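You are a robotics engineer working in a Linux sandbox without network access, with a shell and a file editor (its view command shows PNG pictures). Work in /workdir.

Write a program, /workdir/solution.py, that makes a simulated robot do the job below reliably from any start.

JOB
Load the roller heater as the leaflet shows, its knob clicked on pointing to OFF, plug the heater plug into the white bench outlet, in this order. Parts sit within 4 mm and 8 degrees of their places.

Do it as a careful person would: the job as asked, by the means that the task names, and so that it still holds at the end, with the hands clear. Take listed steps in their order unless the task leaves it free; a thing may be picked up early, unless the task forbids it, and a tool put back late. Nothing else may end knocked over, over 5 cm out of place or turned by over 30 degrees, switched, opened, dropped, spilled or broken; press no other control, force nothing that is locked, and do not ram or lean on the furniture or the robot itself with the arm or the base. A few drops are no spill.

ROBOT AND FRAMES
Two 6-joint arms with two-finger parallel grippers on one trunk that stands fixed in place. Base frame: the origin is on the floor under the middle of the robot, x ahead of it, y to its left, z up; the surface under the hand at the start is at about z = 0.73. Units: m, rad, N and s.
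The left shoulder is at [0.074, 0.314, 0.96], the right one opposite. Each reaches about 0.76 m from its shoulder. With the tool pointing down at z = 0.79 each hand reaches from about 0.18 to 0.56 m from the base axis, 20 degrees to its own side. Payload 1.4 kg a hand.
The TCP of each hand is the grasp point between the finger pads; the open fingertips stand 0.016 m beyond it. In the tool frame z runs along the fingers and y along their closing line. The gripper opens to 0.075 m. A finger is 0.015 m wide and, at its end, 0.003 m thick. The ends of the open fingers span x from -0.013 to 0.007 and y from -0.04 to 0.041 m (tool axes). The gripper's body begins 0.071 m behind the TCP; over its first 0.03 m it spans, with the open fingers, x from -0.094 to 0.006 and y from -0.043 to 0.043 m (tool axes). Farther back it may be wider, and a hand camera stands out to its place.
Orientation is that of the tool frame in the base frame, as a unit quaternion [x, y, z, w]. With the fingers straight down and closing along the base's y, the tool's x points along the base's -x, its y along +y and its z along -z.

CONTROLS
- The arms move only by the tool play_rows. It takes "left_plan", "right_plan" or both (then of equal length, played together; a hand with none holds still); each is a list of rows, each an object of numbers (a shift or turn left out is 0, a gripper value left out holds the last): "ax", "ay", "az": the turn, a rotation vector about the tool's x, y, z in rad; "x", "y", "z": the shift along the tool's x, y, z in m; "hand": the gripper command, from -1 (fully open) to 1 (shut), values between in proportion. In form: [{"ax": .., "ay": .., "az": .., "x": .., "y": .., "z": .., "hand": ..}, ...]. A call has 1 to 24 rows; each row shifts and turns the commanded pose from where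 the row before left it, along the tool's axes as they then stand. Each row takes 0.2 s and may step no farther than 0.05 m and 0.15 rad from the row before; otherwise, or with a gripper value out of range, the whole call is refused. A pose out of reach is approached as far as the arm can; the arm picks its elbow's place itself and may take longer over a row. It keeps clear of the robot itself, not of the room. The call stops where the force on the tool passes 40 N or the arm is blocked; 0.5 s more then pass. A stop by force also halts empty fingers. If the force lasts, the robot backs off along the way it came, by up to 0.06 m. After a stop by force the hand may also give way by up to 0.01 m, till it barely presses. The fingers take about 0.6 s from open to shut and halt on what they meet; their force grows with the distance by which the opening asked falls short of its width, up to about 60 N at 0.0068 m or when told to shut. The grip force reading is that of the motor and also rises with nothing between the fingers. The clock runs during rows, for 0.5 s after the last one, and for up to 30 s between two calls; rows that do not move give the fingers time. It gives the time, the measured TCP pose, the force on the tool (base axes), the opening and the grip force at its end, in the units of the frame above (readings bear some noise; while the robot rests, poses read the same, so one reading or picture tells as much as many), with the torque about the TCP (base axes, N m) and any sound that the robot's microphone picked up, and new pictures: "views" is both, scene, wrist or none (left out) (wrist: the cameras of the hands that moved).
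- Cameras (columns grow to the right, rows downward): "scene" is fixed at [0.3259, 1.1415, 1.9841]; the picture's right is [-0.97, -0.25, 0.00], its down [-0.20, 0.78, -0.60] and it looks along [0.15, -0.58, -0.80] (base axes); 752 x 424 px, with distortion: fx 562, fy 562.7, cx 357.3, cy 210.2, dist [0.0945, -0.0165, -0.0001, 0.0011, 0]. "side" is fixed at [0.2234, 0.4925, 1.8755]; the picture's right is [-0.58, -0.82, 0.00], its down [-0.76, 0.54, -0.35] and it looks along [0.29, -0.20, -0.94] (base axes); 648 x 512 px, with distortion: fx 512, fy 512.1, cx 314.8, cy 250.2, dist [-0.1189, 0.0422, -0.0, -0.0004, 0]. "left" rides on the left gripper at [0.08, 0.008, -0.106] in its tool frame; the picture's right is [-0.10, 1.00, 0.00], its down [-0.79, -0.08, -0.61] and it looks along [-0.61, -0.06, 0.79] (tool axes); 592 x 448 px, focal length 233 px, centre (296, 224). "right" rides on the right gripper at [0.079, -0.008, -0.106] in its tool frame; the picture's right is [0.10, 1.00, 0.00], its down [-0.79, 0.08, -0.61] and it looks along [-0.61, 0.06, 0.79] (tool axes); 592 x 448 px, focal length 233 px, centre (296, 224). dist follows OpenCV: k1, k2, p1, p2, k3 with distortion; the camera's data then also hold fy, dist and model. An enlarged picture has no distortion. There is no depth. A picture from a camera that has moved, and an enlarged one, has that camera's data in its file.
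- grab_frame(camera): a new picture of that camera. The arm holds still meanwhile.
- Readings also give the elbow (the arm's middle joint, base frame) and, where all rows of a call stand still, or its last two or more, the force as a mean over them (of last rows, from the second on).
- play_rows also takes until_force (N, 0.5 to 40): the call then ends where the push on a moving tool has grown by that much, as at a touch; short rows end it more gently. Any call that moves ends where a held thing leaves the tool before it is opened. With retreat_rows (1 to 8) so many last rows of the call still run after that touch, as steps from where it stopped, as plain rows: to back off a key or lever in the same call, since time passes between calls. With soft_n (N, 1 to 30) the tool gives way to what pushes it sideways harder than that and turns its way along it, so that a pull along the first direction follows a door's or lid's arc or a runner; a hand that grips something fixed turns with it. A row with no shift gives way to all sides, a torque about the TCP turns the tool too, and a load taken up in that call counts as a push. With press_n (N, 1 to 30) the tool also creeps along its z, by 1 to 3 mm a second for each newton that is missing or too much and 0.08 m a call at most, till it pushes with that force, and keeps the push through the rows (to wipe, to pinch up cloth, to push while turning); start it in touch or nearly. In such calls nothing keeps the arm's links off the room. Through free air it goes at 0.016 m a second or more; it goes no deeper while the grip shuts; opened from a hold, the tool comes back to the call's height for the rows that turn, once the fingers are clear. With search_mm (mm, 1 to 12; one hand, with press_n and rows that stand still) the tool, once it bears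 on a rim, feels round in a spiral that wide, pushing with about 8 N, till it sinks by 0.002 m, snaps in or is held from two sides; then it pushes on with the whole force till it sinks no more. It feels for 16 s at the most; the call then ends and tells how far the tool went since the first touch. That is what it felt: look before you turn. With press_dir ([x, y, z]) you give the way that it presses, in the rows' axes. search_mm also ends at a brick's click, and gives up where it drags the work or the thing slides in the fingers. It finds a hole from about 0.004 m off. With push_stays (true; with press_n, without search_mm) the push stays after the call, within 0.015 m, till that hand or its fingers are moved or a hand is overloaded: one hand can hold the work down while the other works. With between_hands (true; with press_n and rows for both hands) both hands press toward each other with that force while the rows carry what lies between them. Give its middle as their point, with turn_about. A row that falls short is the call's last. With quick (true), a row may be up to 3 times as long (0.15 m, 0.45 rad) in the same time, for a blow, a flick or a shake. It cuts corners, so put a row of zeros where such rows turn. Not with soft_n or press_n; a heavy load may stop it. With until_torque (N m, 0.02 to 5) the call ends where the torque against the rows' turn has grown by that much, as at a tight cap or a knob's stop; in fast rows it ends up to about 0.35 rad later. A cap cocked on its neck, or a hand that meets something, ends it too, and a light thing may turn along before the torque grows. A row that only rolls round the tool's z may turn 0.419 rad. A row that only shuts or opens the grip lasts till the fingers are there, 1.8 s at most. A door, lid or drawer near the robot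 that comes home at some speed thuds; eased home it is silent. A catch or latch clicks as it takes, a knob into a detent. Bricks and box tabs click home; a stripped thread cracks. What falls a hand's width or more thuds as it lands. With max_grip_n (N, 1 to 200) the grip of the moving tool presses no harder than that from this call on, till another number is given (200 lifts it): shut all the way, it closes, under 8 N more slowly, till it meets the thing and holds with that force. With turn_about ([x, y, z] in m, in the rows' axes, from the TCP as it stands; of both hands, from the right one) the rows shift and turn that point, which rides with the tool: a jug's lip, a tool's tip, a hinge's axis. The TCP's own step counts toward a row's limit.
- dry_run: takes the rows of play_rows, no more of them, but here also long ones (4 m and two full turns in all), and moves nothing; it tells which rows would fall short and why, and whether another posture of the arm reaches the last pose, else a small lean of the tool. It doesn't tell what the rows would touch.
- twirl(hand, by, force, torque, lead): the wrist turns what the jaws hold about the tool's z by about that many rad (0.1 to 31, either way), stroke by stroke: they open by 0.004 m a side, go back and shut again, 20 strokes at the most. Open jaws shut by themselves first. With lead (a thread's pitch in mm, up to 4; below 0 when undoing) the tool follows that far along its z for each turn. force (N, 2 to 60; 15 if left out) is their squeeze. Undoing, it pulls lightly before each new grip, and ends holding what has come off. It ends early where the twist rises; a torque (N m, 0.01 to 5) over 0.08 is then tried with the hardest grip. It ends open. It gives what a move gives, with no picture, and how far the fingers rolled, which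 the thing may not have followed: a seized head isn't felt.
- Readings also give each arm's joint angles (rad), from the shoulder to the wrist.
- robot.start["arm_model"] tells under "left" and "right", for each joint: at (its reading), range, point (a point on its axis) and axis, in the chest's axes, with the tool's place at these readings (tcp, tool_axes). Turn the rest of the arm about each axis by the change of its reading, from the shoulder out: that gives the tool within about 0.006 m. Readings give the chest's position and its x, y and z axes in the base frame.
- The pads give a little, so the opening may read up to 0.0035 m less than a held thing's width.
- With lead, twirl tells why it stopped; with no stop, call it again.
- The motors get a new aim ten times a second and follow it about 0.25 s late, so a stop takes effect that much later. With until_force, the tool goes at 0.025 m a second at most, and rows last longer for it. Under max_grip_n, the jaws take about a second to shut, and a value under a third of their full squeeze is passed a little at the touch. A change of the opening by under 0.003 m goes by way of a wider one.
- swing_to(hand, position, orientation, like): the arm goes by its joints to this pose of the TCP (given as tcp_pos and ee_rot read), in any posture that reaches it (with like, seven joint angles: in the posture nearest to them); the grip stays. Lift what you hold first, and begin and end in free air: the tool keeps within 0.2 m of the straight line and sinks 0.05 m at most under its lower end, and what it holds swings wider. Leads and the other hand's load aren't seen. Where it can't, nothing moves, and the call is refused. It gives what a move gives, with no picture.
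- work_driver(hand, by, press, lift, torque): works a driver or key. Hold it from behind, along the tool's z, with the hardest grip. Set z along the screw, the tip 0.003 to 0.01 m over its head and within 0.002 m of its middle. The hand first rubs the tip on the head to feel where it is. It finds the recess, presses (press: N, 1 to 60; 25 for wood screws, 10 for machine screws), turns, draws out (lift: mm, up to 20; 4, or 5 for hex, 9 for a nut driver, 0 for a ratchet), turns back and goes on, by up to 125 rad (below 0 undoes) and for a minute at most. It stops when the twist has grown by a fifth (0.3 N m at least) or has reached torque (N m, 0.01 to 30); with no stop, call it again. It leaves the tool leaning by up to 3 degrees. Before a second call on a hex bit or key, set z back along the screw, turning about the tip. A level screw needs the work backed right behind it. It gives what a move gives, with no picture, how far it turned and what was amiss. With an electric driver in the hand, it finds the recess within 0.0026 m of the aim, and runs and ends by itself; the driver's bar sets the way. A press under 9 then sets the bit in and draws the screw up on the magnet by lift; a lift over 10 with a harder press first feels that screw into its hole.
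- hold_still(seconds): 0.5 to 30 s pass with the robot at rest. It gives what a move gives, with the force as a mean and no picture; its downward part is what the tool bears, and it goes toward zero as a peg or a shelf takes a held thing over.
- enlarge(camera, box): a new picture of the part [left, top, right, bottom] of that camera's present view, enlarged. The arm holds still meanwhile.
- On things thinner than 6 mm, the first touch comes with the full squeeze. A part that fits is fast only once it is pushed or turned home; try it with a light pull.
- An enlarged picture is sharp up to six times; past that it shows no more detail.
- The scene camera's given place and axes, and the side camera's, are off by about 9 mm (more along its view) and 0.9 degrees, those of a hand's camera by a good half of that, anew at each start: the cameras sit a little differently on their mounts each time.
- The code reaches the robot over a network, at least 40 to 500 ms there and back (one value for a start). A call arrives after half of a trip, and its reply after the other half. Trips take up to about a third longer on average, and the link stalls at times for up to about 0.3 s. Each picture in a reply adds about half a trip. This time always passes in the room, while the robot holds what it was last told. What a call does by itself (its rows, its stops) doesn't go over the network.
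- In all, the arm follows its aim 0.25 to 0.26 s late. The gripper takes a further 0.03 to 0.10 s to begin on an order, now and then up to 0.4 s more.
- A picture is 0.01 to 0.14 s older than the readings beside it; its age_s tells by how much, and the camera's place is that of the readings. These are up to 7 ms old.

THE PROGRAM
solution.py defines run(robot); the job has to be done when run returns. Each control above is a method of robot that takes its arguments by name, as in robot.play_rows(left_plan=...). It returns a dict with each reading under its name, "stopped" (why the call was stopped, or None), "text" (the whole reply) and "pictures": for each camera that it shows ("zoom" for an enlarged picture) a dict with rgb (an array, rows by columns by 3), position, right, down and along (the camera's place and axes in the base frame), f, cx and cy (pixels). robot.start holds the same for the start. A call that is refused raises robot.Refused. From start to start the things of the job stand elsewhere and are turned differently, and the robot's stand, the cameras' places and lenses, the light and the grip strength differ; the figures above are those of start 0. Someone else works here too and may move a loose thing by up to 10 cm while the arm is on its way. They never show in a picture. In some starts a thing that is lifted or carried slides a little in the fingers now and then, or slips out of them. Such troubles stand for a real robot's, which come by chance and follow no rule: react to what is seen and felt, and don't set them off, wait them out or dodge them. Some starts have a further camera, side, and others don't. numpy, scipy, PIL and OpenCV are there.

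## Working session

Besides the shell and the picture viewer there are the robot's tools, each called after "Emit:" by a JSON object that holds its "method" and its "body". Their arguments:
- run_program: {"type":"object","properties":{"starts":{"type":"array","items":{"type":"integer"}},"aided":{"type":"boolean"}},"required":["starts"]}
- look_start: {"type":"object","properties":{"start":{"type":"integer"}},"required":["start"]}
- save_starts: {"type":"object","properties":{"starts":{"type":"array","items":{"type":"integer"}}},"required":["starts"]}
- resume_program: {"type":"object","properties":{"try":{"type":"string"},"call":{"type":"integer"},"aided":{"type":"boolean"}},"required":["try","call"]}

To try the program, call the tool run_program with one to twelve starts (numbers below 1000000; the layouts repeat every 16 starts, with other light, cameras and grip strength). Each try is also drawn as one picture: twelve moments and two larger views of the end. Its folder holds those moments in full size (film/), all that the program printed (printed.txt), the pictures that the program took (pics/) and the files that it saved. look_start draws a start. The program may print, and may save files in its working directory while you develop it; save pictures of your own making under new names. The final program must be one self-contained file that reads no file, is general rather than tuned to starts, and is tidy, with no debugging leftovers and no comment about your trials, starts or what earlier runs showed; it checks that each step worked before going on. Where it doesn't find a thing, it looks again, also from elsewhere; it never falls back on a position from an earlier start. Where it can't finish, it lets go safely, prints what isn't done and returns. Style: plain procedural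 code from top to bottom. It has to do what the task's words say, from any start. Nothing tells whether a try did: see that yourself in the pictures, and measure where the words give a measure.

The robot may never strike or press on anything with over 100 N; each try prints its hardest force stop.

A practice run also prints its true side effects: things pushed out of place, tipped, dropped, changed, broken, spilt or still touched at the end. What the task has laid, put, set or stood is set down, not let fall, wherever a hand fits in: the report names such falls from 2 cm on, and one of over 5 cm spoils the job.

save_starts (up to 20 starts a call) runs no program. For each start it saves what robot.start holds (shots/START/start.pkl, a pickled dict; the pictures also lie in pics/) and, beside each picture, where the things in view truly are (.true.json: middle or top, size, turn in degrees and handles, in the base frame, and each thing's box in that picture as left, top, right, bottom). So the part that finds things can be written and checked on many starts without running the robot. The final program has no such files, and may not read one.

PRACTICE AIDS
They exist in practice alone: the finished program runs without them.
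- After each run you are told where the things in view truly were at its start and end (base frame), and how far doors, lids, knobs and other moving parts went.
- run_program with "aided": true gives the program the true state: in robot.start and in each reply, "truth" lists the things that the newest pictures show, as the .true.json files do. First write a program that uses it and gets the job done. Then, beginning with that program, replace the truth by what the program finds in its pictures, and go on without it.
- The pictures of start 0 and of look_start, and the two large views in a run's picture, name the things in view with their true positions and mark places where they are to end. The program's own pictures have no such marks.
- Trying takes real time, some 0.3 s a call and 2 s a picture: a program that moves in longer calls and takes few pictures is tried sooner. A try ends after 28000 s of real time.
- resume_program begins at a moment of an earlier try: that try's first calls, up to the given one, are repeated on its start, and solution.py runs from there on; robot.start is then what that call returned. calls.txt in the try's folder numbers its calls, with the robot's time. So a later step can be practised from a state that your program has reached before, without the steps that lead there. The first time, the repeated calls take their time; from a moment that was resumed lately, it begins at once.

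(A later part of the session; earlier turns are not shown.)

Emit:
{"method": "run_program", "body": {"starts": [668,669,670,671,672,673,674,675,676,677,678,679]}}

```text
start 668: the program ran to its end; ended at 1096 s after 537 calls; force stops 0; side effects: none; picture: runs/055_start668/film.png
truly, at the start (base frame, m): large heated roller middle [0.397, 0.197, 0.761], turned 118.0 degrees; large heated roller middle [0.382, -0.221, 0.761], turned 163.0 degrees; large heated roller middle [0.654, -0.176, 0.761], turned 82.0 degrees; large heated roller middle [0.486, 0.053, 0.761], turned -37.0 degrees; medium heated roller middle [0.465, -0.048, 0.761], turned 175.0 degrees; medium heated roller middle [0.45, 0.323, 0.761], turned -20.0 degrees; medium heated roller middle [0.418, -0.159, 0.761], turned 130.0 degrees; medium heated roller middle [0.338, 0.042, 0.761], turned -148.0 degrees; small heated roller middle [0.501, -0.084, 0.761], turned 122.0 degrees; small heated roller middle [0.553, -0.211, 0.761], turned -104.0 degrees; small heated roller middle [0.386, 0.085, 0.761], turned -38.0 degrees; small heated roller middle [0.525, -0.137, 0.761], turned 140.0 degrees; small heated roller middle [0.385, -0.121, 0.761], turned 140.0 degrees; roller pin pot middle [0.423, 0.493, 0.752], turned 139.0 degrees; clear roller cover middle [0.584, 0.652, 0.779], turned 59.0 degrees; heat knob middle [0.428, 0.389, 0.739], turned 61.0 degrees
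truly, at the end (base frame, m): large heated roller middle [0.628, 0.228, 0.803], turned 130.0 degrees; large heated roller middle [0.648, 0.336, 0.803], turned -138.0 degrees; large heated roller middle [0.658, 0.39, 0.803], turned 132.0 degrees; large heated roller middle [0.638, 0.282, 0.803], turned -27.0 degrees; medium heated roller middle [0.596, 0.346, 0.803], turned -155.0 degrees; medium heated roller middle [0.576, 0.237, 0.803], turned -30.0 degrees; medium heated roller middle [0.605, 0.4, 0.803], turned 169.0 degrees; medium heated roller middle [0.586, 0.291, 0.803], turned -118.0 degrees; small heated roller middle [0.537, 0.284, 0.803], turned 151.0 degrees; small heated roller middle [0.56, 0.411, 0.803], turned -64.0 degrees; small heated roller middle [0.529, 0.243, 0.803], turned -17.0 degrees; small heated roller middle [0.552, 0.369, 0.803], turned 169.0 degrees; small heated roller middle [0.544, 0.327, 0.803], turned -180.0 degrees; roller pin pot middle [0.612, 0.161, 0.774], turned 119.0 degrees; clear roller cover middle [0.595, 0.317, 0.815], turned -100.0 degrees; heat knob middle [0.524, 0.177, 0.775], turned -101.0 degrees
The heater is loaded and plugged in.

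start 669: the program ran to its end; ended at 220 s after 115 calls; force stops 0; side effects: none; picture: runs/055_start669/film.png
truly, at the start (base frame, m): large heated roller middle [0.399, -0.228, 0.761], turned 25.0 degrees; large heated roller middle [0.277, 0.124, 0.761], turned 84.0 degrees; large heated roller middle [0.368, 0.398, 0.761], turned 83.0 degrees; large heated roller middle [0.324, -0.054, 0.761], turned 33.0 degrees; medium heated roller middle [0.346, 0.102, 0.761], turned 68.0 degrees; medium heated roller middle [0.351, 0.01, 0.761], turned -66.0 degrees; medium heated roller middle [0.254, -0.023, 0.761], turned 68.0 degrees; medium heated roller middle [0.318, 0.328, 0.761], turned 161.0 degrees; small heated roller middle [0.44, 0.042, 0.761], turned 75.0 degrees; small heated roller middle [0.397, -0.06, 0.761], turned 16.0 degrees; small heated roller middle [0.318, -0.168, 0.761], turned -160.0 degrees; small heated roller middle [0.295, 0.051, 0.761], turned -148.0 degrees; small heated roller middle [0.523, -0.19, 0.761], turned -30.0 degrees; roller pin pot middle [0.391, 0.48, 0.752], turned -175.0 degrees; clear roller cover middle [0.577, 0.608, 0.779], turned -100.0 degrees; heat knob middle [0.407, 0.743, 0.739], turned -56.0 degrees
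truly, at the end (base frame, m): large heated roller middle [0.399, -0.228, 0.761], turned 25.0 degrees; large heated roller middle [0.277, 0.124, 0.761], turned 84.0 degrees; large heated roller middle [0.533, 0.25, 0.806], turned 15.0 degrees; large heated roller middle [0.324, -0.054, 0.761], turned 33.0 degrees; medium heated roller middle [0.346, 0.102, 0.761], turned 68.0 degrees; medium heated roller middle [0.351, 0.01, 0.761], turned -66.0 degrees; medium heated roller middle [0.254, -0.023, 0.761], turned 68.0 degrees; medium heated roller middle [0.318, 0.328, 0.761], turned 161.0 degrees; small heated roller middle [0.44, 0.042, 0.761], turned 75.0 degrees; small heated roller middle [0.397, -0.06, 0.761], turned 16.0 degrees; small heated roller middle [0.318, -0.168, 0.761], turned -160.0 degrees; small heated roller middle [0.295, 0.051, 0.761], turned -148.0 degrees; small heated roller middle [0.523, -0.19, 0.761], turned -30.0 degrees; roller pin pot middle [0.391, 0.48, 0.752], turned -175.0 degrees; clear roller cover middle [0.577, 0.608, 0.779], turned -100.0 degrees; heat knob middle [0.407, 0.743, 0.739], turned -56.0 degrees
The large roller slipped out of the left hand.
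Not in place: large roller, large roller, large roller, large roller, medium roller, medium roller, medium roller, medium roller, small roller, small roller, small roller, small roller, small roller, knob, pot, cover, plug

start 670: the program ran to its end; ended at 1030 s after 578 calls; force stops 0; side effects: none; picture: runs/055_start670/film.png
truly, at the start (base frame, m): large heated roller middle [0.449, -0.087, 0.761], turned -82.0 degrees; large heated roller middle [0.399, 0.068, 0.761], turned -102.0 degrees; large heated roller middle [0.441, 0.253, 0.761], turned -166.0 degrees; large heated roller middle [0.481, -0.173, 0.761], turned -21.0 degrees; medium heated roller middle [0.388, -0.284, 0.761], turned 45.0 degrees; medium heated roller middle [0.363, -0.062, 0.761], turned 136.0 degrees; medium heated roller middle [0.32, -0.17, 0.761], turned -4.0 degrees; medium heated roller middle [0.781, 0.141, 0.761], turned 104.0 degrees; small heated roller middle [0.395, -0.209, 0.761], turned 153.0 degrees; small heated roller middle [0.495, 0.062, 0.761], turned -77.0 degrees; small heated roller middle [0.598, -0.291, 0.761], turned 57.0 degrees; small heated roller middle [0.388, -0.113, 0.761], turned -109.0 degrees; small heated roller middle [0.402, 0.164, 0.761], turned -126.0 degrees; roller pin pot middle [0.457, 0.365, 0.752], turned 82.0 degrees; clear roller cover middle [0.605, 0.566, 0.779], turned -127.0 degrees; heat knob middle [0.44, 0.474, 0.739], turned 53.0 degrees
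truly, at the end (base frame, m): large heated roller middle [0.648, 0.265, 0.803], turned -44.0 degrees; large heated roller middle [0.638, 0.211, 0.803], turned -93.0 degrees; large heated roller middle [0.629, 0.157, 0.803], turned -177.0 degrees; large heated roller middle [0.658, 0.319, 0.803], turned 17.0 degrees; medium heated roller middle [0.605, 0.329, 0.803], turned 104.0 degrees; medium heated roller middle [0.586, 0.221, 0.803], turned 164.0 degrees; medium heated roller middle [0.596, 0.275, 0.803], turned 45.0 degrees; medium heated roller middle [0.576, 0.166, 0.803], turned 98.0 degrees; small heated roller middle [0.552, 0.298, 0.803], turned -167.0 degrees; small heated roller middle [0.537, 0.214, 0.803], turned -58.0 degrees; small heated roller middle [0.56, 0.341, 0.803], turned 133.0 degrees; small heated roller middle [0.544, 0.256, 0.803], turned -81.0 degrees; small heated roller middle [0.529, 0.172, 0.803], turned -117.0 degrees; roller pin pot middle [0.612, 0.09, 0.774], turned 81.0 degrees; clear roller cover middle [0.594, 0.246, 0.815], turned 80.0 degrees; heat knob middle [0.524, 0.107, 0.775], turned -102.0 degrees
The cover slipped out of the left hand.
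The heater is loaded and plugged in.

start 671: the program ran to its end; ended at 1144 s after 550 calls; force stops 0; side effects: none; picture: runs/055_start671/film.png
truly, at the start (base frame, m): large heated roller middle [0.292, -0.116, 0.761], turned -91.0 degrees; large heated roller middle [0.405, -0.213, 0.761], turned -60.0 degrees; large heated roller middle [0.391, 0.259, 0.761], turned -162.0 degrees; large heated roller middle [0.424, -0.13, 0.761], turned 109.0 degrees; medium heated roller middle [0.383, 0.128, 0.761], turned -61.0 degrees; medium heated roller middle [0.412, 0.03, 0.761], turned -136.0 degrees; medium heated roller middle [0.441, 0.222, 0.761], turned 77.0 degrees; medium heated roller middle [0.721, 0.242, 0.761], turned -9.0 degrees; small heated roller middle [0.4, 0.375, 0.761], turned -162.0 degrees; small heated roller middle [0.481, -0.019, 0.761], turned -141.0 degrees; small heated roller middle [0.492, -0.092, 0.761], turned 174.0 degrees; small heated roller middle [0.431, 0.158, 0.761], turned 139.0 degrees; small heated roller middle [0.361, -0.037, 0.761], turned -169.0 degrees; roller pin pot middle [0.499, 0.601, 0.752], turned 141.0 degrees; clear roller cover middle [0.684, 0.702, 0.779], turned -138.0 degrees; heat knob middle [0.464, 0.325, 0.739], turned -133.0 degrees
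truly, at the end (base frame, m): large heated roller middle [0.639, 0.282, 0.803], turned -55.0 degrees; large heated roller middle [0.658, 0.39, 0.803], turned -11.0 degrees; large heated roller middle [0.629, 0.228, 0.803], turned -162.0 degrees; large heated roller middle [0.648, 0.336, 0.803], turned 119.0 degrees; medium heated roller middle [0.595, 0.345, 0.803], turned -62.0 degrees; medium heated roller middle [0.605, 0.4, 0.803], turned -107.0 degrees; medium heated roller middle [0.576, 0.238, 0.803], turned 76.0 degrees; medium heated roller middle [0.586, 0.291, 0.803], turned -43.0 degrees; small heated roller middle [0.528, 0.242, 0.803], turned 177.0 degrees; small heated roller middle [0.544, 0.327, 0.803], turned -112.0 degrees; small heated roller middle [0.56, 0.411, 0.803], turned -154.0 degrees; small heated roller middle [0.537, 0.285, 0.803], turned 148.0 degrees; small heated roller middle [0.552, 0.369, 0.803], turned -115.0 degrees; roller pin pot middle [0.612, 0.162, 0.774], turned 120.0 degrees; clear roller cover middle [0.595, 0.317, 0.815], turned 79.0 degrees; heat knob middle [0.524, 0.177, 0.775], turned -101.0 degrees
The heater is loaded and plugged in.

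start 672: the program ran to its end; ended at 1013 s after 638 calls; force stops 0; side effects: none; picture: runs/055_start672/film.png
truly, at the start (base frame, m): large heated roller middle [0.477, 0.337, 0.761], turned -142.0 degrees; large heated roller middle [0.433, 0.075, 0.761], turned -24.0 degrees; large heated roller middle [0.508, 0.097, 0.761], turned -69.0 degrees; large heated roller middle [0.436, -0.225, 0.761], turned 172.0 degrees; medium heated roller middle [0.479, -0.094, 0.761], turned 158.0 degrees; medium heated roller middle [0.441, 0.292, 0.761], turned 103.0 degrees; medium heated roller middle [0.376, 0.279, 0.761], turned 64.0 degrees; medium heated roller middle [0.454, 0.406, 0.761], turned -67.0 degrees; small heated roller middle [0.417, 0.215, 0.761], turned -25.0 degrees; small heated roller middle [0.397, -0.074, 0.761], turned -104.0 degrees; small heated roller middle [0.34, 0.004, 0.761], turned -75.0 degrees; small heated roller middle [0.335, -0.125, 0.761], turned 124.0 degrees; small heated roller middle [0.365, 0.099, 0.761], turned 174.0 degrees; roller pin pot middle [0.486, 0.692, 0.752], turned 125.0 degrees; clear roller cover middle [0.648, 0.608, 0.779], turned -100.0 degrees; heat knob middle [0.381, 0.443, 0.739], turned 22.0 degrees
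truly, at the end (base frame, m): large heated roller middle [0.628, 0.228, 0.803], turned -175.0 degrees; large heated roller middle [0.639, 0.282, 0.803], turned -16.0 degrees; large heated roller middle [0.648, 0.336, 0.803], turned -46.0 degrees; large heated roller middle [0.658, 0.39, 0.803], turned 146.0 degrees; medium heated roller middle [0.605, 0.399, 0.803], turned -165.0 degrees; medium heated roller middle [0.586, 0.292, 0.803], turned 91.0 degrees; medium heated roller middle [0.575, 0.237, 0.803], turned 61.0 degrees; medium heated roller middle [0.596, 0.345, 0.803], turned -89.0 degrees; small heated roller middle [0.529, 0.243, 0.803], turned -18.0 degrees; small heated roller middle [0.552, 0.369, 0.803], turned -67.0 degrees; small heated roller middle [0.544, 0.327, 0.803], turned -37.0 degrees; small heated roller middle [0.559, 0.412, 0.803], turned 170.0 degrees; small heated roller middle [0.537, 0.285, 0.803], turned -168.0 degrees; roller pin pot middle [0.612, 0.161, 0.774], turned 93.0 degrees; clear roller cover middle [0.596, 0.318, 0.815], turned -100.0 degrees; heat knob middle [0.524, 0.177, 0.775], turned -101.0 degrees
The heater is loaded and plugged in.

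start 673: the program ran to its end; ended at 468 s after 280 calls; force stops 0; side effects: none; picture: runs/055_start673/film.png
truly, at the start (base frame, m): large heated roller middle [0.33, 0.051, 0.761], turned 64.0 degrees; large heated roller middle [0.377, -0.134, 0.761], turned 84.0 degrees; large heated roller middle [0.713, 0.347, 0.761], turned -117.0 degrees; large heated roller middle [0.297, -0.083, 0.761], turned -55.0 degrees; medium heated roller middle [0.513, -0.08, 0.761], turned -48.0 degrees; medium heated roller middle [0.737, 0.131, 0.761], turned 143.0 degrees; medium heated roller middle [0.447, 0.154, 0.761], turned -94.0 degrees; medium heated roller middle [0.389, 0.265, 0.761], turned -14.0 degrees; small heated roller middle [0.367, 0.118, 0.761], turned 38.0 degrees; small heated roller middle [0.517, 0.13, 0.761], turned 170.0 degrees; small heated roller middle [0.441, 0.387, 0.761], turned 1.0 degrees; small heated roller middle [0.494, 0.025, 0.761], turned -97.0 degrees; small heated roller middle [0.356, 0.313, 0.761], turned 96.0 degrees; roller pin pot middle [0.408, 0.491, 0.752], turned -127.0 degrees; clear roller cover middle [0.621, 0.697, 0.779], turned -93.0 degrees; heat knob middle [0.457, 0.444, 0.739], turned 51.0 degrees
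truly, at the end (base frame, m): large heated roller middle [0.639, 0.353, 0.803], turned 98.0 degrees; large heated roller middle [0.658, 0.461, 0.803], turned 133.0 degrees; large heated roller middle [0.629, 0.298, 0.803], turned -120.0 degrees; large heated roller middle [0.648, 0.407, 0.803], turned -8.0 degrees; medium heated roller middle [0.595, 0.416, 0.803], turned -19.0 degrees; medium heated roller middle [0.767, 0.172, 0.747], turned 140.0 degrees; medium heated roller middle [0.585, 0.362, 0.803], turned -84.0 degrees; medium heated roller middle [0.576, 0.308, 0.803], turned 5.0 degrees; small heated roller middle [0.367, 0.118, 0.761], turned 38.0 degrees; small heated roller middle [0.517, 0.13, 0.761], turned 170.0 degrees; small heated roller middle [0.441, 0.387, 0.761], turned 1.0 degrees; small heated roller middle [0.494, 0.025, 0.761], turned -97.0 degrees; small heated roller middle [0.356, 0.313, 0.761], turned 96.0 degrees; roller pin pot middle [0.408, 0.491, 0.752], turned -127.0 degrees; clear roller cover middle [0.621, 0.697, 0.779], turned -93.0 degrees; heat knob middle [0.457, 0.444, 0.739], turned 51.0 degrees
The medium roller slipped out of the left hand.
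Not in place: medium roller, small roller, small roller, small roller, small roller, small roller, knob, pot, cover, plug

start 674: the program ran to its end; ended at 964 s after 554 calls; force stops 0; side effects: none; picture: runs/055_start674/film.png
truly, at the start (base frame, m): large heated roller middle [0.442, -0.094, 0.761], turned -117.0 degrees; large heated roller middle [0.344, 0.052, 0.761], turned -35.0 degrees; large heated roller middle [0.403, 0.113, 0.761], turned 99.0 degrees; large heated roller middle [0.461, -0.193, 0.761], turned -52.0 degrees; medium heated roller middle [0.359, -0.028, 0.761], turned 80.0 degrees; medium heated roller middle [0.507, -0.013, 0.761], turned 134.0 degrees; medium heated roller middle [0.632, -0.248, 0.761], turned 97.0 degrees; medium heated roller middle [0.395, 0.379, 0.761], turned -28.0 degrees; small heated roller middle [0.413, -0.28, 0.761], turned -171.0 degrees; small heated roller middle [0.34, -0.106, 0.761], turned 141.0 degrees; small heated roller middle [0.354, -0.178, 0.761], turned 53.0 degrees; small heated roller middle [0.431, 0.199, 0.761], turned 62.0 degrees; small heated roller middle [0.305, -0.133, 0.761], turned -156.0 degrees; roller pin pot middle [0.483, 0.654, 0.752], turned -117.0 degrees; clear roller cover middle [0.632, 0.551, 0.779], turned -104.0 degrees; heat knob middle [0.471, 0.447, 0.739], turned 125.0 degrees
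truly, at the end (base frame, m): large heated roller middle [0.648, 0.265, 0.803], turned -88.0 degrees; large heated roller middle [0.638, 0.211, 0.803], turned -16.0 degrees; large heated roller middle [0.628, 0.157, 0.803], turned 118.0 degrees; large heated roller middle [0.658, 0.32, 0.803], turned -22.0 degrees; medium heated roller middle [0.585, 0.221, 0.803], turned 121.0 degrees; medium heated roller middle [0.596, 0.275, 0.803], turned 164.0 degrees; medium heated roller middle [0.605, 0.329, 0.803], turned 156.0 degrees; medium heated roller middle [0.575, 0.166, 0.803], turned -48.0 degrees; small heated roller middle [0.56, 0.34, 0.803], turned -121.0 degrees; small heated roller middle [0.537, 0.214, 0.803], turned -110.0 degrees; small heated roller middle [0.552, 0.298, 0.803], turned 102.0 degrees; small heated roller middle [0.529, 0.171, 0.803], turned 71.0 degrees; small heated roller middle [0.544, 0.256, 0.803], turned -107.0 degrees; roller pin pot middle [0.611, 0.09, 0.774], turned -147.0 degrees; clear roller cover middle [0.595, 0.246, 0.815], turned -100.0 degrees; heat knob middle [0.524, 0.107, 0.775], turned -102.0 degrees
The heater is loaded and plugged in.

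start 675: the program ran to its end; ended at 913 s after 519 calls; force stops 0; side effects: none; picture: runs/055_start675/film.png
truly, at the start (base frame, m): large heated roller middle [0.35, 0.126, 0.761], turned -117.0 degrees; large heated roller middle [0.405, 0.067, 0.761], turned 56.0 degrees; large heated roller middle [0.37, 0.195, 0.761], turned 131.0 degrees; large heated roller middle [0.287, -0.008, 0.761], turned 176.0 degrees; medium heated roller middle [0.395, -0.063, 0.761], turned 141.0 degrees; medium heated roller middle [0.379, 0.439, 0.761], turned 35.0 degrees; medium heated roller middle [0.324, -0.092, 0.761], turned -119.0 degrees; medium heated roller middle [0.469, 0.021, 0.761], turned -147.0 degrees; small heated roller middle [0.476, -0.219, 0.761], turned 164.0 degrees; small heated roller middle [0.335, 0.039, 0.761], turned 67.0 degrees; small heated roller middle [0.344, 0.261, 0.761], turned 77.0 degrees; small heated roller middle [0.264, 0.054, 0.761], turned -21.0 degrees; small heated roller middle [0.428, -0.007, 0.761], turned -108.0 degrees; roller pin pot middle [0.423, 0.714, 0.752], turned -158.0 degrees; clear roller cover middle [0.576, 0.754, 0.779], turned 135.0 degrees; heat knob middle [0.523, 0.553, 0.739], turned -62.0 degrees
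truly, at the end (base frame, m): large heated roller middle [0.603, 0.317, 0.803], turned -39.0 degrees; large heated roller middle [0.613, 0.371, 0.803], turned 135.0 degrees; large heated roller middle [0.593, 0.263, 0.803], turned 160.0 degrees; large heated roller middle [0.623, 0.426, 0.803], turned -76.0 degrees; medium heated roller middle [0.56, 0.381, 0.803], turned 170.0 degrees; medium heated roller middle [0.541, 0.273, 0.803], turned 13.0 degrees; medium heated roller middle [0.57, 0.435, 0.803], turned -71.0 degrees; medium heated roller middle [0.55, 0.327, 0.803], turned -158.0 degrees; small heated roller middle [0.525, 0.447, 0.803], turned -157.0 degrees; small heated roller middle [0.501, 0.32, 0.803], turned 96.0 degrees; small heated roller middle [0.493, 0.278, 0.803], turned 107.0 degrees; small heated roller middle [0.509, 0.362, 0.803], turned 37.0 degrees; small heated roller middle [0.517, 0.405, 0.803], turned -80.0 degrees; roller pin pot middle [0.577, 0.196, 0.774], turned 162.0 degrees; clear roller cover middle [0.56, 0.353, 0.815], turned 80.0 degrees; heat knob middle [0.488, 0.213, 0.775], turned -100.0 degrees
The heater is loaded and plugged in.

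start 676: the program ran to its end; ended at 1004 s after 555 calls; force stops 0; side effects: none; picture: runs/055_start676/film.png
truly, at the start (base frame, m): large heated roller middle [0.375, 0.026, 0.761], turned -83.0 degrees; large heated roller middle [0.445, -0.233, 0.761], turned -51.0 degrees; large heated roller middle [0.312, -0.118, 0.761], turned -77.0 degrees; large heated roller middle [0.462, -0.085, 0.761], turned 112.0 degrees; medium heated roller middle [0.437, 0.097, 0.761], turned 95.0 degrees; medium heated roller middle [0.513, 0.07, 0.761], turned -110.0 degrees; medium heated roller middle [0.764, 0.182, 0.761], turned 42.0 degrees; medium heated roller middle [0.455, 0.228, 0.761], turned 167.0 degrees; small heated roller middle [0.444, 0.339, 0.761], turned -112.0 degrees; small heated roller middle [0.367, 0.136, 0.761], turned -93.0 degrees; small heated roller middle [0.496, -0.033, 0.761], turned 26.0 degrees; small heated roller middle [0.61, -0.225, 0.761], turned 69.0 degrees; small heated roller middle [0.485, -0.173, 0.761], turned 76.0 degrees; roller pin pot middle [0.455, 0.437, 0.752], turned -82.0 degrees; clear roller cover middle [0.647, 0.623, 0.779], turned -100.0 degrees; heat knob middle [0.434, 0.583, 0.739], turned 161.0 degrees
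truly, at the end (base frame, m): large heated roller middle [0.628, 0.228, 0.803], turned -54.0 degrees; large heated roller middle [0.659, 0.39, 0.803], turned -23.0 degrees; large heated roller middle [0.648, 0.336, 0.803], turned -38.0 degrees; large heated roller middle [0.638, 0.282, 0.803], turned 121.0 degrees; medium heated roller middle [0.595, 0.346, 0.803], turned 113.0 degrees; medium heated roller middle [0.606, 0.4, 0.803], turned -90.0 degrees; medium heated roller middle [0.575, 0.237, 0.803], turned -1.0 degrees; medium heated roller middle [0.585, 0.291, 0.803], turned 166.0 degrees; small heated roller middle [0.529, 0.242, 0.803], turned -122.0 degrees; small heated roller middle [0.537, 0.285, 0.803], turned -75.0 degrees; small heated roller middle [0.545, 0.327, 0.803], turned 55.0 degrees; small heated roller middle [0.56, 0.412, 0.803], turned 126.0 degrees; small heated roller middle [0.551, 0.37, 0.803], turned 114.0 degrees; roller pin pot middle [0.613, 0.161, 0.774], turned -93.0 degrees; clear roller cover middle [0.595, 0.317, 0.815], turned -100.0 degrees; heat knob middle [0.524, 0.177, 0.775], turned -100.0 degrees
The heater is loaded and plugged in.

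start 677: the program ran to its end; ended at 941 s after 507 calls; force stops 0; side effects: none; picture: runs/055_start677/film.png
truly, at the start (base frame, m): large heated roller middle [0.381, 0.25, 0.761], turned -34.0 degrees; large heated roller middle [0.412, -0.173, 0.761], turned -62.0 degrees; large heated roller middle [0.719, 0.15, 0.761], turned -103.0 degrees; large heated roller middle [0.362, -0.049, 0.761], turned -24.0 degrees; medium heated roller middle [0.494, 0.031, 0.761], turned -172.0 degrees; medium heated roller middle [0.44, 0.309, 0.761], turned -7.0 degrees; medium heated roller middle [0.289, 0.129, 0.761], turned -162.0 degrees; medium heated roller middle [0.4, 0.028, 0.761], turned -22.0 degrees; small heated roller middle [0.394, 0.352, 0.761], turned 170.0 degrees; small heated roller middle [0.47, -0.259, 0.761], turned 161.0 degrees; small heated roller middle [0.357, 0.19, 0.761], turned 43.0 degrees; small heated roller middle [0.321, -0.172, 0.761], turned -38.0 degrees; small heated roller middle [0.564, -0.257, 0.761], turned -40.0 degrees; roller pin pot middle [0.498, 0.527, 0.752], turned 145.0 degrees; clear roller cover middle [0.607, 0.651, 0.779], turned 132.0 degrees; heat knob middle [0.454, 0.449, 0.739], turned -20.0 degrees
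truly, at the end (base frame, m): large heated roller middle [0.594, 0.192, 0.803], turned -21.0 degrees; large heated roller middle [0.613, 0.301, 0.803], turned 50.0 degrees; large heated roller middle [0.623, 0.355, 0.803], turned -130.0 degrees; large heated roller middle [0.603, 0.246, 0.803], turned 9.0 degrees; medium heated roller middle [0.57, 0.364, 0.803], turned -150.0 degrees; medium heated roller middle [0.54, 0.202, 0.803], turned -14.0 degrees; medium heated roller middle [0.55, 0.256, 0.803], turned -110.0 degrees; medium heated roller middle [0.56, 0.311, 0.803], turned 11.0 degrees; small heated roller middle [0.494, 0.207, 0.803], turned 153.0 degrees; small heated roller middle [0.517, 0.334, 0.803], turned -154.0 degrees; small heated roller middle [0.501, 0.249, 0.803], turned 47.0 degrees; small heated roller middle [0.509, 0.292, 0.803], turned 5.0 degrees; small heated roller middle [0.525, 0.376, 0.803], turned 26.0 degrees; roller pin pot middle [0.578, 0.126, 0.774], turned 127.0 degrees; clear roller cover middle [0.559, 0.282, 0.815], turned 80.0 degrees; heat knob middle [0.488, 0.142, 0.775], turned -101.0 degrees
The heater is loaded and plugged in.

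start 678: the program ran to its end; ended at 905 s after 543 calls; force stops 0; side effects: none; picture: runs/055_start678/film.png
truly, at the start (base frame, m): large heated roller middle [0.401, -0.078, 0.761], turned -87.0 degrees; large heated roller middle [0.379, -0.211, 0.761], turned -6.0 degrees; large heated roller middle [0.436, 0.313, 0.761], turned 99.0 degrees; large heated roller middle [0.427, -0.288, 0.761], turned -38.0 degrees; medium heated roller middle [0.522, -0.032, 0.761], turned -27.0 degrees; medium heated roller middle [0.396, 0.187, 0.761], turned 124.0 degrees; medium heated roller middle [0.46, -0.137, 0.761], turned 66.0 degrees; medium heated roller middle [0.322, -0.138, 0.761], turned -36.0 degrees; small heated roller middle [0.523, -0.114, 0.761], turned -20.0 degrees; small heated roller middle [0.695, 0.02, 0.761], turned -124.0 degrees; small heated roller middle [0.484, -0.208, 0.761], turned 125.0 degrees; small heated roller middle [0.445, 0.039, 0.761], turned -169.0 degrees; small heated roller middle [0.573, -0.285, 0.761], turned 35.0 degrees; roller pin pot middle [0.512, 0.431, 0.752], turned 147.0 degrees; clear roller cover middle [0.646, 0.557, 0.779], turned -98.0 degrees; heat knob middle [0.461, 0.384, 0.739], turned -126.0 degrees
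truly, at the end (base frame, m): large heated roller middle [0.638, 0.211, 0.803], turned -59.0 degrees; large heated roller middle [0.649, 0.265, 0.803], turned 33.0 degrees; large heated roller middle [0.628, 0.157, 0.803], turned 89.0 degrees; large heated roller middle [0.659, 0.319, 0.803], turned 2.0 degrees; medium heated roller middle [0.586, 0.221, 0.803], turned -8.0 degrees; medium heated roller middle [0.575, 0.167, 0.803], turned 134.0 degrees; medium heated roller middle [0.595, 0.275, 0.803], turned 105.0 degrees; medium heated roller middle [0.606, 0.329, 0.803], turned 13.0 degrees; small heated roller middle [0.537, 0.214, 0.803], turned 0.0 degrees; small heated roller middle [0.552, 0.299, 0.803], turned -143.0 degrees; small heated roller middle [0.544, 0.256, 0.803], turned 155.0 degrees; small heated roller middle [0.528, 0.172, 0.803], turned -151.0 degrees; small heated roller middle [0.56, 0.341, 0.803], turned 85.0 degrees; roller pin pot middle [0.612, 0.091, 0.774], turned 137.0 degrees; clear roller cover middle [0.595, 0.247, 0.815], turned -100.0 degrees; heat knob middle [0.524, 0.107, 0.775], turned -100.0 degrees
The heater is loaded and plugged in.

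start 679: the program ran to its end; ended at 869 s after 537 calls; force stops 4, the hardest at 50 N; side effects: hr plug is still touched; hr cord is still touched; picture: runs/055_start679/film.png
truly, at the start (base frame, m): large heated roller middle [0.378, 0.239, 0.761], turned 96.0 degrees; large heated roller middle [0.397, 0.166, 0.761], turned 124.0 degrees; large heated roller middle [0.518, 0.016, 0.761], turned 27.0 degrees; large heated roller middle [0.502, -0.215, 0.761], turned 153.0 degrees; medium heated roller middle [0.378, 0.073, 0.761], turned -1.0 degrees; medium heated roller middle [0.432, 0.043, 0.761], turned -63.0 degrees; medium heated roller middle [0.419, -0.099, 0.761], turned 129.0 degrees; medium heated roller middle [0.441, 0.42, 0.761], turned -33.0 degrees; small heated roller middle [0.423, -0.186, 0.761], turned 52.0 degrees; small heated roller middle [0.484, -0.087, 0.761], turned 170.0 degrees; small heated roller middle [0.465, -0.008, 0.761], turned -65.0 degrees; small heated roller middle [0.424, -0.033, 0.761], turned 118.0 degrees; small heated roller middle [0.384, -0.262, 0.761], turned -89.0 degrees; roller pin pot middle [0.574, 0.446, 0.752], turned -94.0 degrees; clear roller cover middle [0.651, 0.64, 0.779], turned -83.0 degrees; heat knob middle [0.484, 0.378, 0.739], turned -112.0 degrees
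truly, at the end (base frame, m): large heated roller middle [0.628, 0.157, 0.803], turned 95.0 degrees; large heated roller middle [0.638, 0.212, 0.803], turned 122.0 degrees; large heated roller middle [0.648, 0.265, 0.803], turned 16.0 degrees; large heated roller middle [0.659, 0.319, 0.803], turned 161.0 degrees; medium heated roller middle [0.586, 0.221, 0.803], turned 16.0 degrees; medium heated roller middle [0.596, 0.275, 0.803], turned -34.0 degrees; medium heated roller middle [0.605, 0.329, 0.803], turned 177.0 degrees; medium heated roller middle [0.576, 0.166, 0.803], turned -65.0 degrees; small heated roller middle [0.552, 0.299, 0.803], turned 100.0 degrees; small heated roller middle [0.544, 0.256, 0.803], turned -171.0 degrees; small heated roller middle [0.529, 0.172, 0.803], turned -81.0 degrees; small heated roller middle [0.537, 0.214, 0.803], turned 140.0 degrees; small heated roller middle [0.559, 0.341, 0.803], turned -44.0 degrees; roller pin pot middle [0.612, 0.09, 0.774], turned -96.0 degrees; clear roller cover middle [0.594, 0.246, 0.815], turned -100.0 degrees; heat knob middle [0.524, 0.107, 0.775], turned -100.0 degrees
The left hand found no place for what it holds.
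Not in place: plug
```

```bash
cd /workdir; ls; wc -l src/*; ls runs | tail -15; ls runs/055_start679; cat runs/055_start679/printed.txt
```

```text
H.pkl
build.py
cal2.pkl
dev.py
devlib.py
e1.py
e10.py
e2.py
e3.py
e4.py
e5.py
e6.py
e7.py
e8.py
e9.py
ex
harness.py
hm.py
kin.py
lastpics.py
lg.sh
m.png
mklay.py
mont.py
old
pics
runs
shots
show.py
solution.py
src
start0
sub.py
summ.py
t1.py
t10.py
t11.py
t12.py
t13.py
t14.py
t15.py
t16.py
t17.py
t18.py
t19.py
t2.py
t20.py
t21.py
t22.py
t23.py
t24.py
t25.py
t26.py
t27.py
t28.py
t29.py
t3.py
t30.py
t31.py
t32.py
t33.py
t34.py
t35.py
t36.py
t37.py
t38.py
t39.py
t4.py
t40.py
t41.py
t42.py
t43.py
t44.py
t45.py
t46.py
t47.py
t48.py
t49.py
t5.py
t50.py
t51.py
t52.py
t53.py
t54.py
t55.py
t56.py
t57.py
t58.py
t59.py
t6.py
t60.py
t61.py
t62.py
t63.py
t64.py
t65.py
t66.py
t67.py
t68.py
t69.py
t7.py
t70.py
t71.py
t72.py
t73.py
t74.py
t75.py
t8.py
t80.py
t81.py
t82.py
t83.py
t84.py
t85.py
t86.py
t87.py
t88.py
t89.py
t9.py
t90.py
t91.py
t92.py
t9b.py
t9c.py
tmp
truth.pkl
vis.py
    89 src/10_base.py
   127 src/20_arm.py
   136 src/25_shapes.py
   323 src/30_vision.py
   290 src/35_move.py
   129 src/40_calib.py
   313 src/42_find.py
   149 src/44_things.py
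   192 src/45_survey.py
   143 src/55_plan.py
   293 src/60_handle.py
   123 src/70_jobs.py
   162 src/80_plug.py
    33 src/90_run.py
  2502 total
052_start557
053_start557
054_start557
055_start668
055_start669
055_start670
055_start671
055_start672
055_start673
055_start674
055_start675
055_start676
055_start677
055_start678
055_start679
calls.txt
film
film.png
pics
printed.txt
solution.py
The left hand found no place for what it holds.
Not in place: plug
```

```bash
cd /workdir; cat src/80_plug.py src/90_run.py
```

```text
# ---------------------------------------------------------------- plugging in
# The plug lies with its pins toward the robot, and no grasp that reaches it there can also reach the outlet.
# So one hand lifts it by the pins' end and passes it to the other, which holds it by the cord's end.

def backed(tool, distance):
    return shifted(tool, -distance * tool[..., :3, 2])


def plugging_grasp(hand, plug, offset):
    """The best grasp for plugging in that leaves room for a hand that holds the plug so, and its width.

    After each failed handover it keeps a little farther from that hand's fingers.
    """
    sideways, height = abs(offset[1, 1]) > 0.7, 0.0188 + 0.001 * min(plug.get("offers", 0), 3)
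    heading, pitch = combinations((90, 270) if sideways else (0, 180), np.arange(38, 56, 2))
    table = grasp_table((0, 0, height), heading, pitch, 0, 0.0065, 2 * PLUG[0 if sideways else 1], np.abs(pitch - 42) / 20)
    rated = ratings_at(hand, plug, things_of("outlet")[0]["pose"], table["tool"], table["gap"])[1]
    k = (rated[:, 0] - table["dislike"]).argmax()
    return (table["tool"][k], table["width"][k]) if np.isfinite(rated[k, 0]) else (None, None)


def plug_lifter(plug, pose):
    """The rating and the hand for lifting the plug from this pose so that the other hand can plug it in."""
    for hand in ("right", "left"):
        grasp = best_grasp(hand, plug, pose)
        if np.isfinite(grasp["rating"]) and plugging_grasp(other(hand), plug, inverse(grasp["hold"]))[0] is not None:
            return grasp["rating"], hand
    return -np.inf, None


def meeting_pose(giver, offset, grasp):
    """A pose of the plug in the air at which both hands are at ease, or None."""
    x, y, z = combinations((0.47, 0.52), (-0.08, -0.03, 0.02, 0.07), (0.9, 0.95))
    turns = tool_pose((0, 0, 0), *(angle * DEGREE for angle in combinations(
        np.arange(-90, 91, 10), np.arange(30, 101, 10), np.arange(-110, 111, 10))))
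    poses = np.concatenate([shifted(turns, place) for place in np.c_[x, y, z]]) @ offset
    room = np.ones(len(poses))
    for hand, tool in ((other(giver), grasp), (giver, inverse(offset))):
        for distance in (0, 0.08):
            room = np.minimum(room, joint_room(hand, backed(poses @ tool, distance)))
            poses, room = poses[room > 0.03], room[room > 0.03]
            if not len(room):
                return None
        clear = clearance(poses @ tool, hand_points(hand, 0.045), obstacles())
        room = np.minimum(room, 20 * (clear - 0.015))
    note("meeting", room.max(), poses[room.argmax()][:3, 3], poses[room.argmax()][:3, 2])  #DBG
    return poses[room.argmax()] if room.max() > 0 else None


def reach_for_plug(robot, taker, plug, grasp):
    """Bring the open fingers round the plug in the other hand, by sight. Tells whether they are there."""
    giver, pose = other(taker), plug["pose"]
    way_out = unit(0.5 * pose[:3, 2] - (pose @ grasp)[:3, 2])
    for distance in (0.05, 0.028):
        if not move(robot, taker, shifted(pose @ grasp, distance * way_out), 0.08):
            return False
        view = look(robot, taker, carried(pose, (0, 0, 0.005)), 0.04)
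        mask_hand(view, tool_of(giver), ARMS[giver]["gap"])
        pose, share = fit_thing(view, "plug", pose, [0.004] * 3 + [0.02] * 3, 0.005, plug, enough=0.6)
        dump("over", view=view, pose=pose, kind="plug")  #DBG
        note("over", share, change_to(pose, plug["pose"]) * 1e3)  #DBG
        if share < 0.35 or ARMS[giver]["load"] is None:
            return False
    return settle(robot, taker, pose @ grasp, 0.002, 2, way_out)


def hand_over(robot, giver):
    """Pass the plug to the other hand, or lay it down again if that hand has no way to take it."""
    plug, taker = ARMS[giver]["load"], other(giver)
    grasp, width = plugging_grasp(taker, plug, plug["offset"])
    plug["offers"] = plug.get("offers", 0) + 1
    pose = None if grasp is None else meeting_pose(giver, plug["offset"], grasp)
    if pose is None:
        put_away(robot, giver)
        return
    if not (travel(robot, giver, pose @ inverse(plug["offset"])) and look_at_load(robot, giver, 0.04)
            and travel(robot, taker, backed(plug["pose"] @ grasp, 0.08), width + 0.02)):
        return
    leaving = taker
    if reach_for_plug(robot, taker, plug, grasp) and abs(grip(robot, taker, GRIP_FORCE) - width + 0.0005) < 0.003:
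        if ARMS[giver]["load"] is plug:
            ARMS[giver]["load"], ARMS[taker]["load"], leaving = None, plug, giver
            plug.update(offset=inverse(grasp), width=ARMS[taker]["gap"])
    note("taken", leaving, ARMS[taker]["gap"] * 1e3, ARMS[giver]["force"], ARMS[taker]["force"])  #DBG
    set_gap(robot, leaving, width + 0.02)
    move(robot, leaving, backed(tool_of(leaving), 0.08))
    park(robot, leaving)


def outlet_in(view):
    """The outlet's pose as this picture shows it, or None."""
    outlet = things_of("outlet")[0]
    pose, share = fit_thing(view, "outlet", outlet["pose"], [0.003] * 3 + [0.005, 0.005, 0.02], 0.004, enough=0.6)
    dump("outlet", view=view, pose=pose, kind="outlet")  #DBG
    note("outlet", share, change_to(pose, outlet["pose"]) * 1e3)  #DBG
    return pose if share > 0.5 else None


def push_home(robot, hand):
    """Feel the held plug into the outlet, press it home and let go of it."""
    plug, outlet = ARMS[hand]["load"], things_of("outlet")[0]["pose"]
    grip(robot, hand, 200)
    if not travel(robot, hand, shifted(outlet @ inverse(plug["offset"]), 0.045 * UP)):
        return
    view = look_at_load(robot, hand, 0.066, outlet[:3, 3] + 0.033 * UP)
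    seen = None if view is None else outlet_in(view)
    if seen is None:
        return
    tool = seen @ inverse(plug["offset"])
    if not (settle(robot, hand, shifted(tool, (PIN_LENGTH + 0.005) * UP)) and click_in(robot, hand, tool, PIN_LENGTH)):
        move(robot, hand, shifted(tool, 0.045 * UP))
    elif ARMS[hand]["load"] is plug:
        plug.update(pose=seen, state="placed", hand=hand)
        things_of("outlet")[0]["pose"] = seen
        ARMS[hand]["load"] = None
        set_gap(robot, hand, plug["width"] + 0.016)
        move(robot, hand, backed(tool_of(hand), 0.07), 0.08)


def plugged_in(robot, hand):
    """Look from low down whether the plug's dark body reaches down to the white face of the outlet."""
    expected = things_of("outlet")[0]["pose"]
    foot, face = rectangle(-PLUG[0], PLUG[0], -PLUG[1], PLUG[1], 0.004, 0.005, (8, 8)), ring([0, 0, 0], 0.03, 16)
    for swing in (None, 0, -20):
        view = (look(robot, hand, expected[:3, 3], 0.07) if swing is None
                else look_from(robot, hand, expected[:3, 3], swing, 60, 0.2, 0, 0.07))
        if view is None:
            continue
        outlet, share = fit_or_seek(view, filled_outlet_edges, expected, [0.003] * 3 + [0.01, 0.01, 0.02], 0.004, ())
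        front = foot[foot[:, 6:9] @ unit(carried(inverse(outlet), view["pose"][:3, 3])) > 0.4]
        dark, white = (sample(view["image"], project(view, carried(outlet, rows[:, :3]))).mean(1) for rows in (front, face))
        dump("plugged", view=view, pose=outlet, kind="outlet")  #DBG
        note("plugged", share, np.percentile(dark, 80) / np.median(white) if len(dark) else None)  #DBG
        if share > 0.4 and len(dark) and np.percentile(dark, 80) < 0.42 * np.median(white):
            return True
    return False


def plug_in(robot):
    """Put the plug into the outlet. Tells whether that worked."""
    for _ in range(16):
        holder = next((hand for hand, arm in ARMS.items() if arm["load"] is not None), None)
        if holder is not None:
            by_cord_end = ARMS[holder]["load"]["offset"][2, 2] < 0
            (push_home if by_cord_end else hand_over)(robot, holder)
        elif things_of("plug", "placed"):
            if plugged_in(robot, things_of("plug")[0]["hand"]):
                return True
            forget(things_of("plug")[0])
        elif not (hands_free_and_found(robot, "outlet") and hands_free_and_found(robot, "plug")):
            return False
        else:
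            plug = things_of("plug")[0]
            lifter = plug_lifter(plug, plug["pose"])[1]
            if lifter is not None:
                take(robot, lifter, plug)
            elif not relay(robot, plug, None):
                forget(plug)
        dump("state")  #DBG
    return False


# ---------------------------------------------------------------- the job

def carry_out(step, robot, *details):
    """Do a step; if it breaks off on an error, begin it anew from where the arms are. Tells whether it worked."""
    for _ in range(3):
        try:
            return step(robot, *details)
        except Exception as error:
            note(__import__("traceback").format_exc())  #DBG
            print("A step broke off:", repr(error))
            for arm in ARMS.values():
                arm.update(command=arm["read"], unsure=True)
    return False


def run(robot):
    parts = PEGS + [("knob", *SHAFT), ("pot", *WELL), ("cover", 0, 0)]
    begin(robot.start)
    if carry_out(survey, robot):
        for _ in range(3):
            carry_out(fetch_from_behind, robot)
        while parts and carry_out(load_part, robot, *parts[0]):
            parts.pop(0)
            dump("state")  #DBG
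    plugged_in = not parts and carry_out(plug_in, robot)
    for hand in ARMS:
        if not carry_out(put_away, robot, hand):
            print(f"The {hand} hand found no place for what it holds.")
        carry_out(park, robot, hand)
    if plugged_in:
        print("The heater is loaded and plugged in.")
    else:
        print("Not in place:", ", ".join([name_of(kind) for kind, _, _ in parts] + ["plug"]))
```

View /workdir/runs/055_start679/film.png

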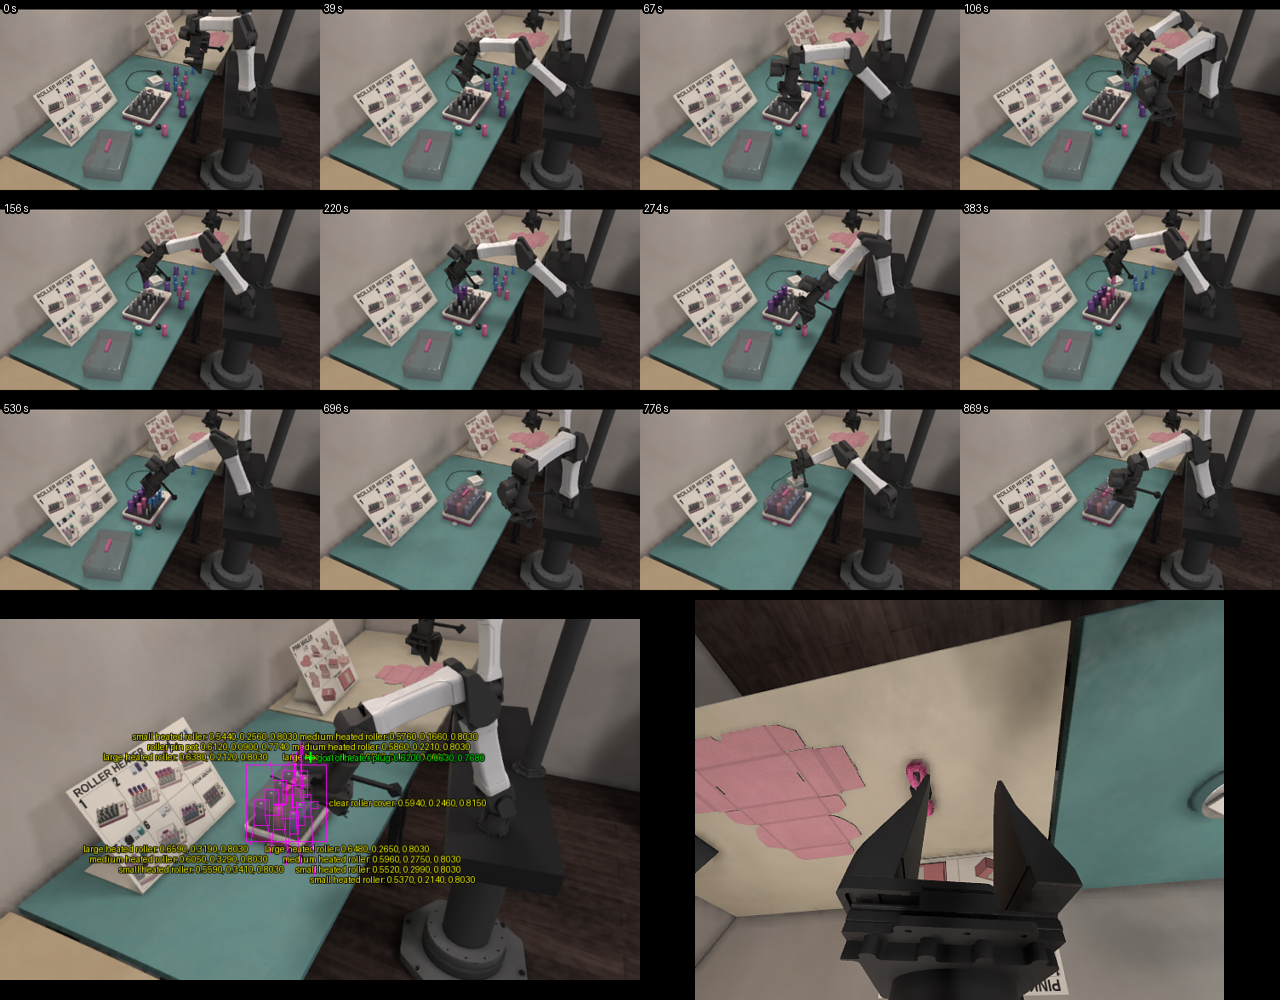

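```bash
cd /workdir; tail -75 runs/055_start679/calls.txt | cut -c1-220; ls runs/055_start679/pics | tail -30
```

```text
463 730.7 s hold_still
464 730.8 s enlarge
465 732.2 s play_rows
466 733.3 s hold_still
467 733.4 s enlarge
468 734.8 s play_rows
469 736.4 s play_rows
470 737.9 s play_rows
471 738.9 s play_rows
472 740.6 s play_rows
473 746.0 s play_rows
474 748.9 s play_rows
475 749.9 s play_rows
476 755.3 s play_rows
477 760.7 s play_rows
478 761.9 s play_rows
479 763.0 s hold_still
480 763.1 s enlarge
481 764.3 s play_rows
482 766.0 s play_rows
483 767.6 s play_rows
484 768.7 s play_rows
485 770.1 s play_rows
486 776.0 s play_rows
487 776.8 s play_rows
488 783.2 s play_rows
489 784.0 s play_rows
490 791.4 s play_rows
491 792.2 s play_rows
492 799.9 s play_rows
493 800.7 s play_rows
494 808.8 s play_rows
495 809.5 s play_rows
496 811.3 s play_rows
497 812.3 s play_rows
498 813.4 s play_rows
499 814.4 s play_rows
500 816.0 s play_rows
501 816.9 s play_rows
502 818.5 s play_rows
503 819.3 s swing_to
504 820.3 s play_rows
505 821.4 s play_rows
506 822.2 s swing_to
507 823.1 s play_rows
508 824.3 s play_rows
509 825.1 s swing_to
510 826.0 s play_rows
511 827.2 s play_rows
512 828.0 s swing_to
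513 828.9 s play_rows
514 830.1 s play_rows
515 830.9 s swing_to
516 831.8 s play_rows
517 833.2 s play_rows
518 834.1 s play_rows
519 835.3 s play_rows
520 836.1 s swing_to
521 837.0 s play_rows
522 838.2 s play_rows
523 839.0 s swing_to
524 839.9 s play_rows
525 841.1 s play_rows
526 841.8 s swing_to
527 842.8 s play_rows
528 844.0 s play_rows
529 844.7 s swing_to
530 845.7 s play_rows
531 846.9 s play_rows
532 847.6 s swing_to
533 851.4 s play_rows
534 854.7 s play_rows
535 857.8 s play_rows
536 863.2 s play_rows
537 869.3 s play_rows
421_zoom.json
421_zoom.png
424_left.json
424_left.png
434_zoom.json
434_zoom.png
446_zoom.json
446_zoom.png
450_left.json
450_left.png
459_zoom.json
459_zoom.png
469_zoom.json
469_zoom.png
474_left.json
474_left.png
485_left.json
485_left.png
494_left.json
494_left.png
499_right.json
499_right.png
509_zoom.json
509_zoom.png
513_zoom.json
513_zoom.png
517_zoom.json
517_zoom.png
530_zoom.json
530_zoom.png
```

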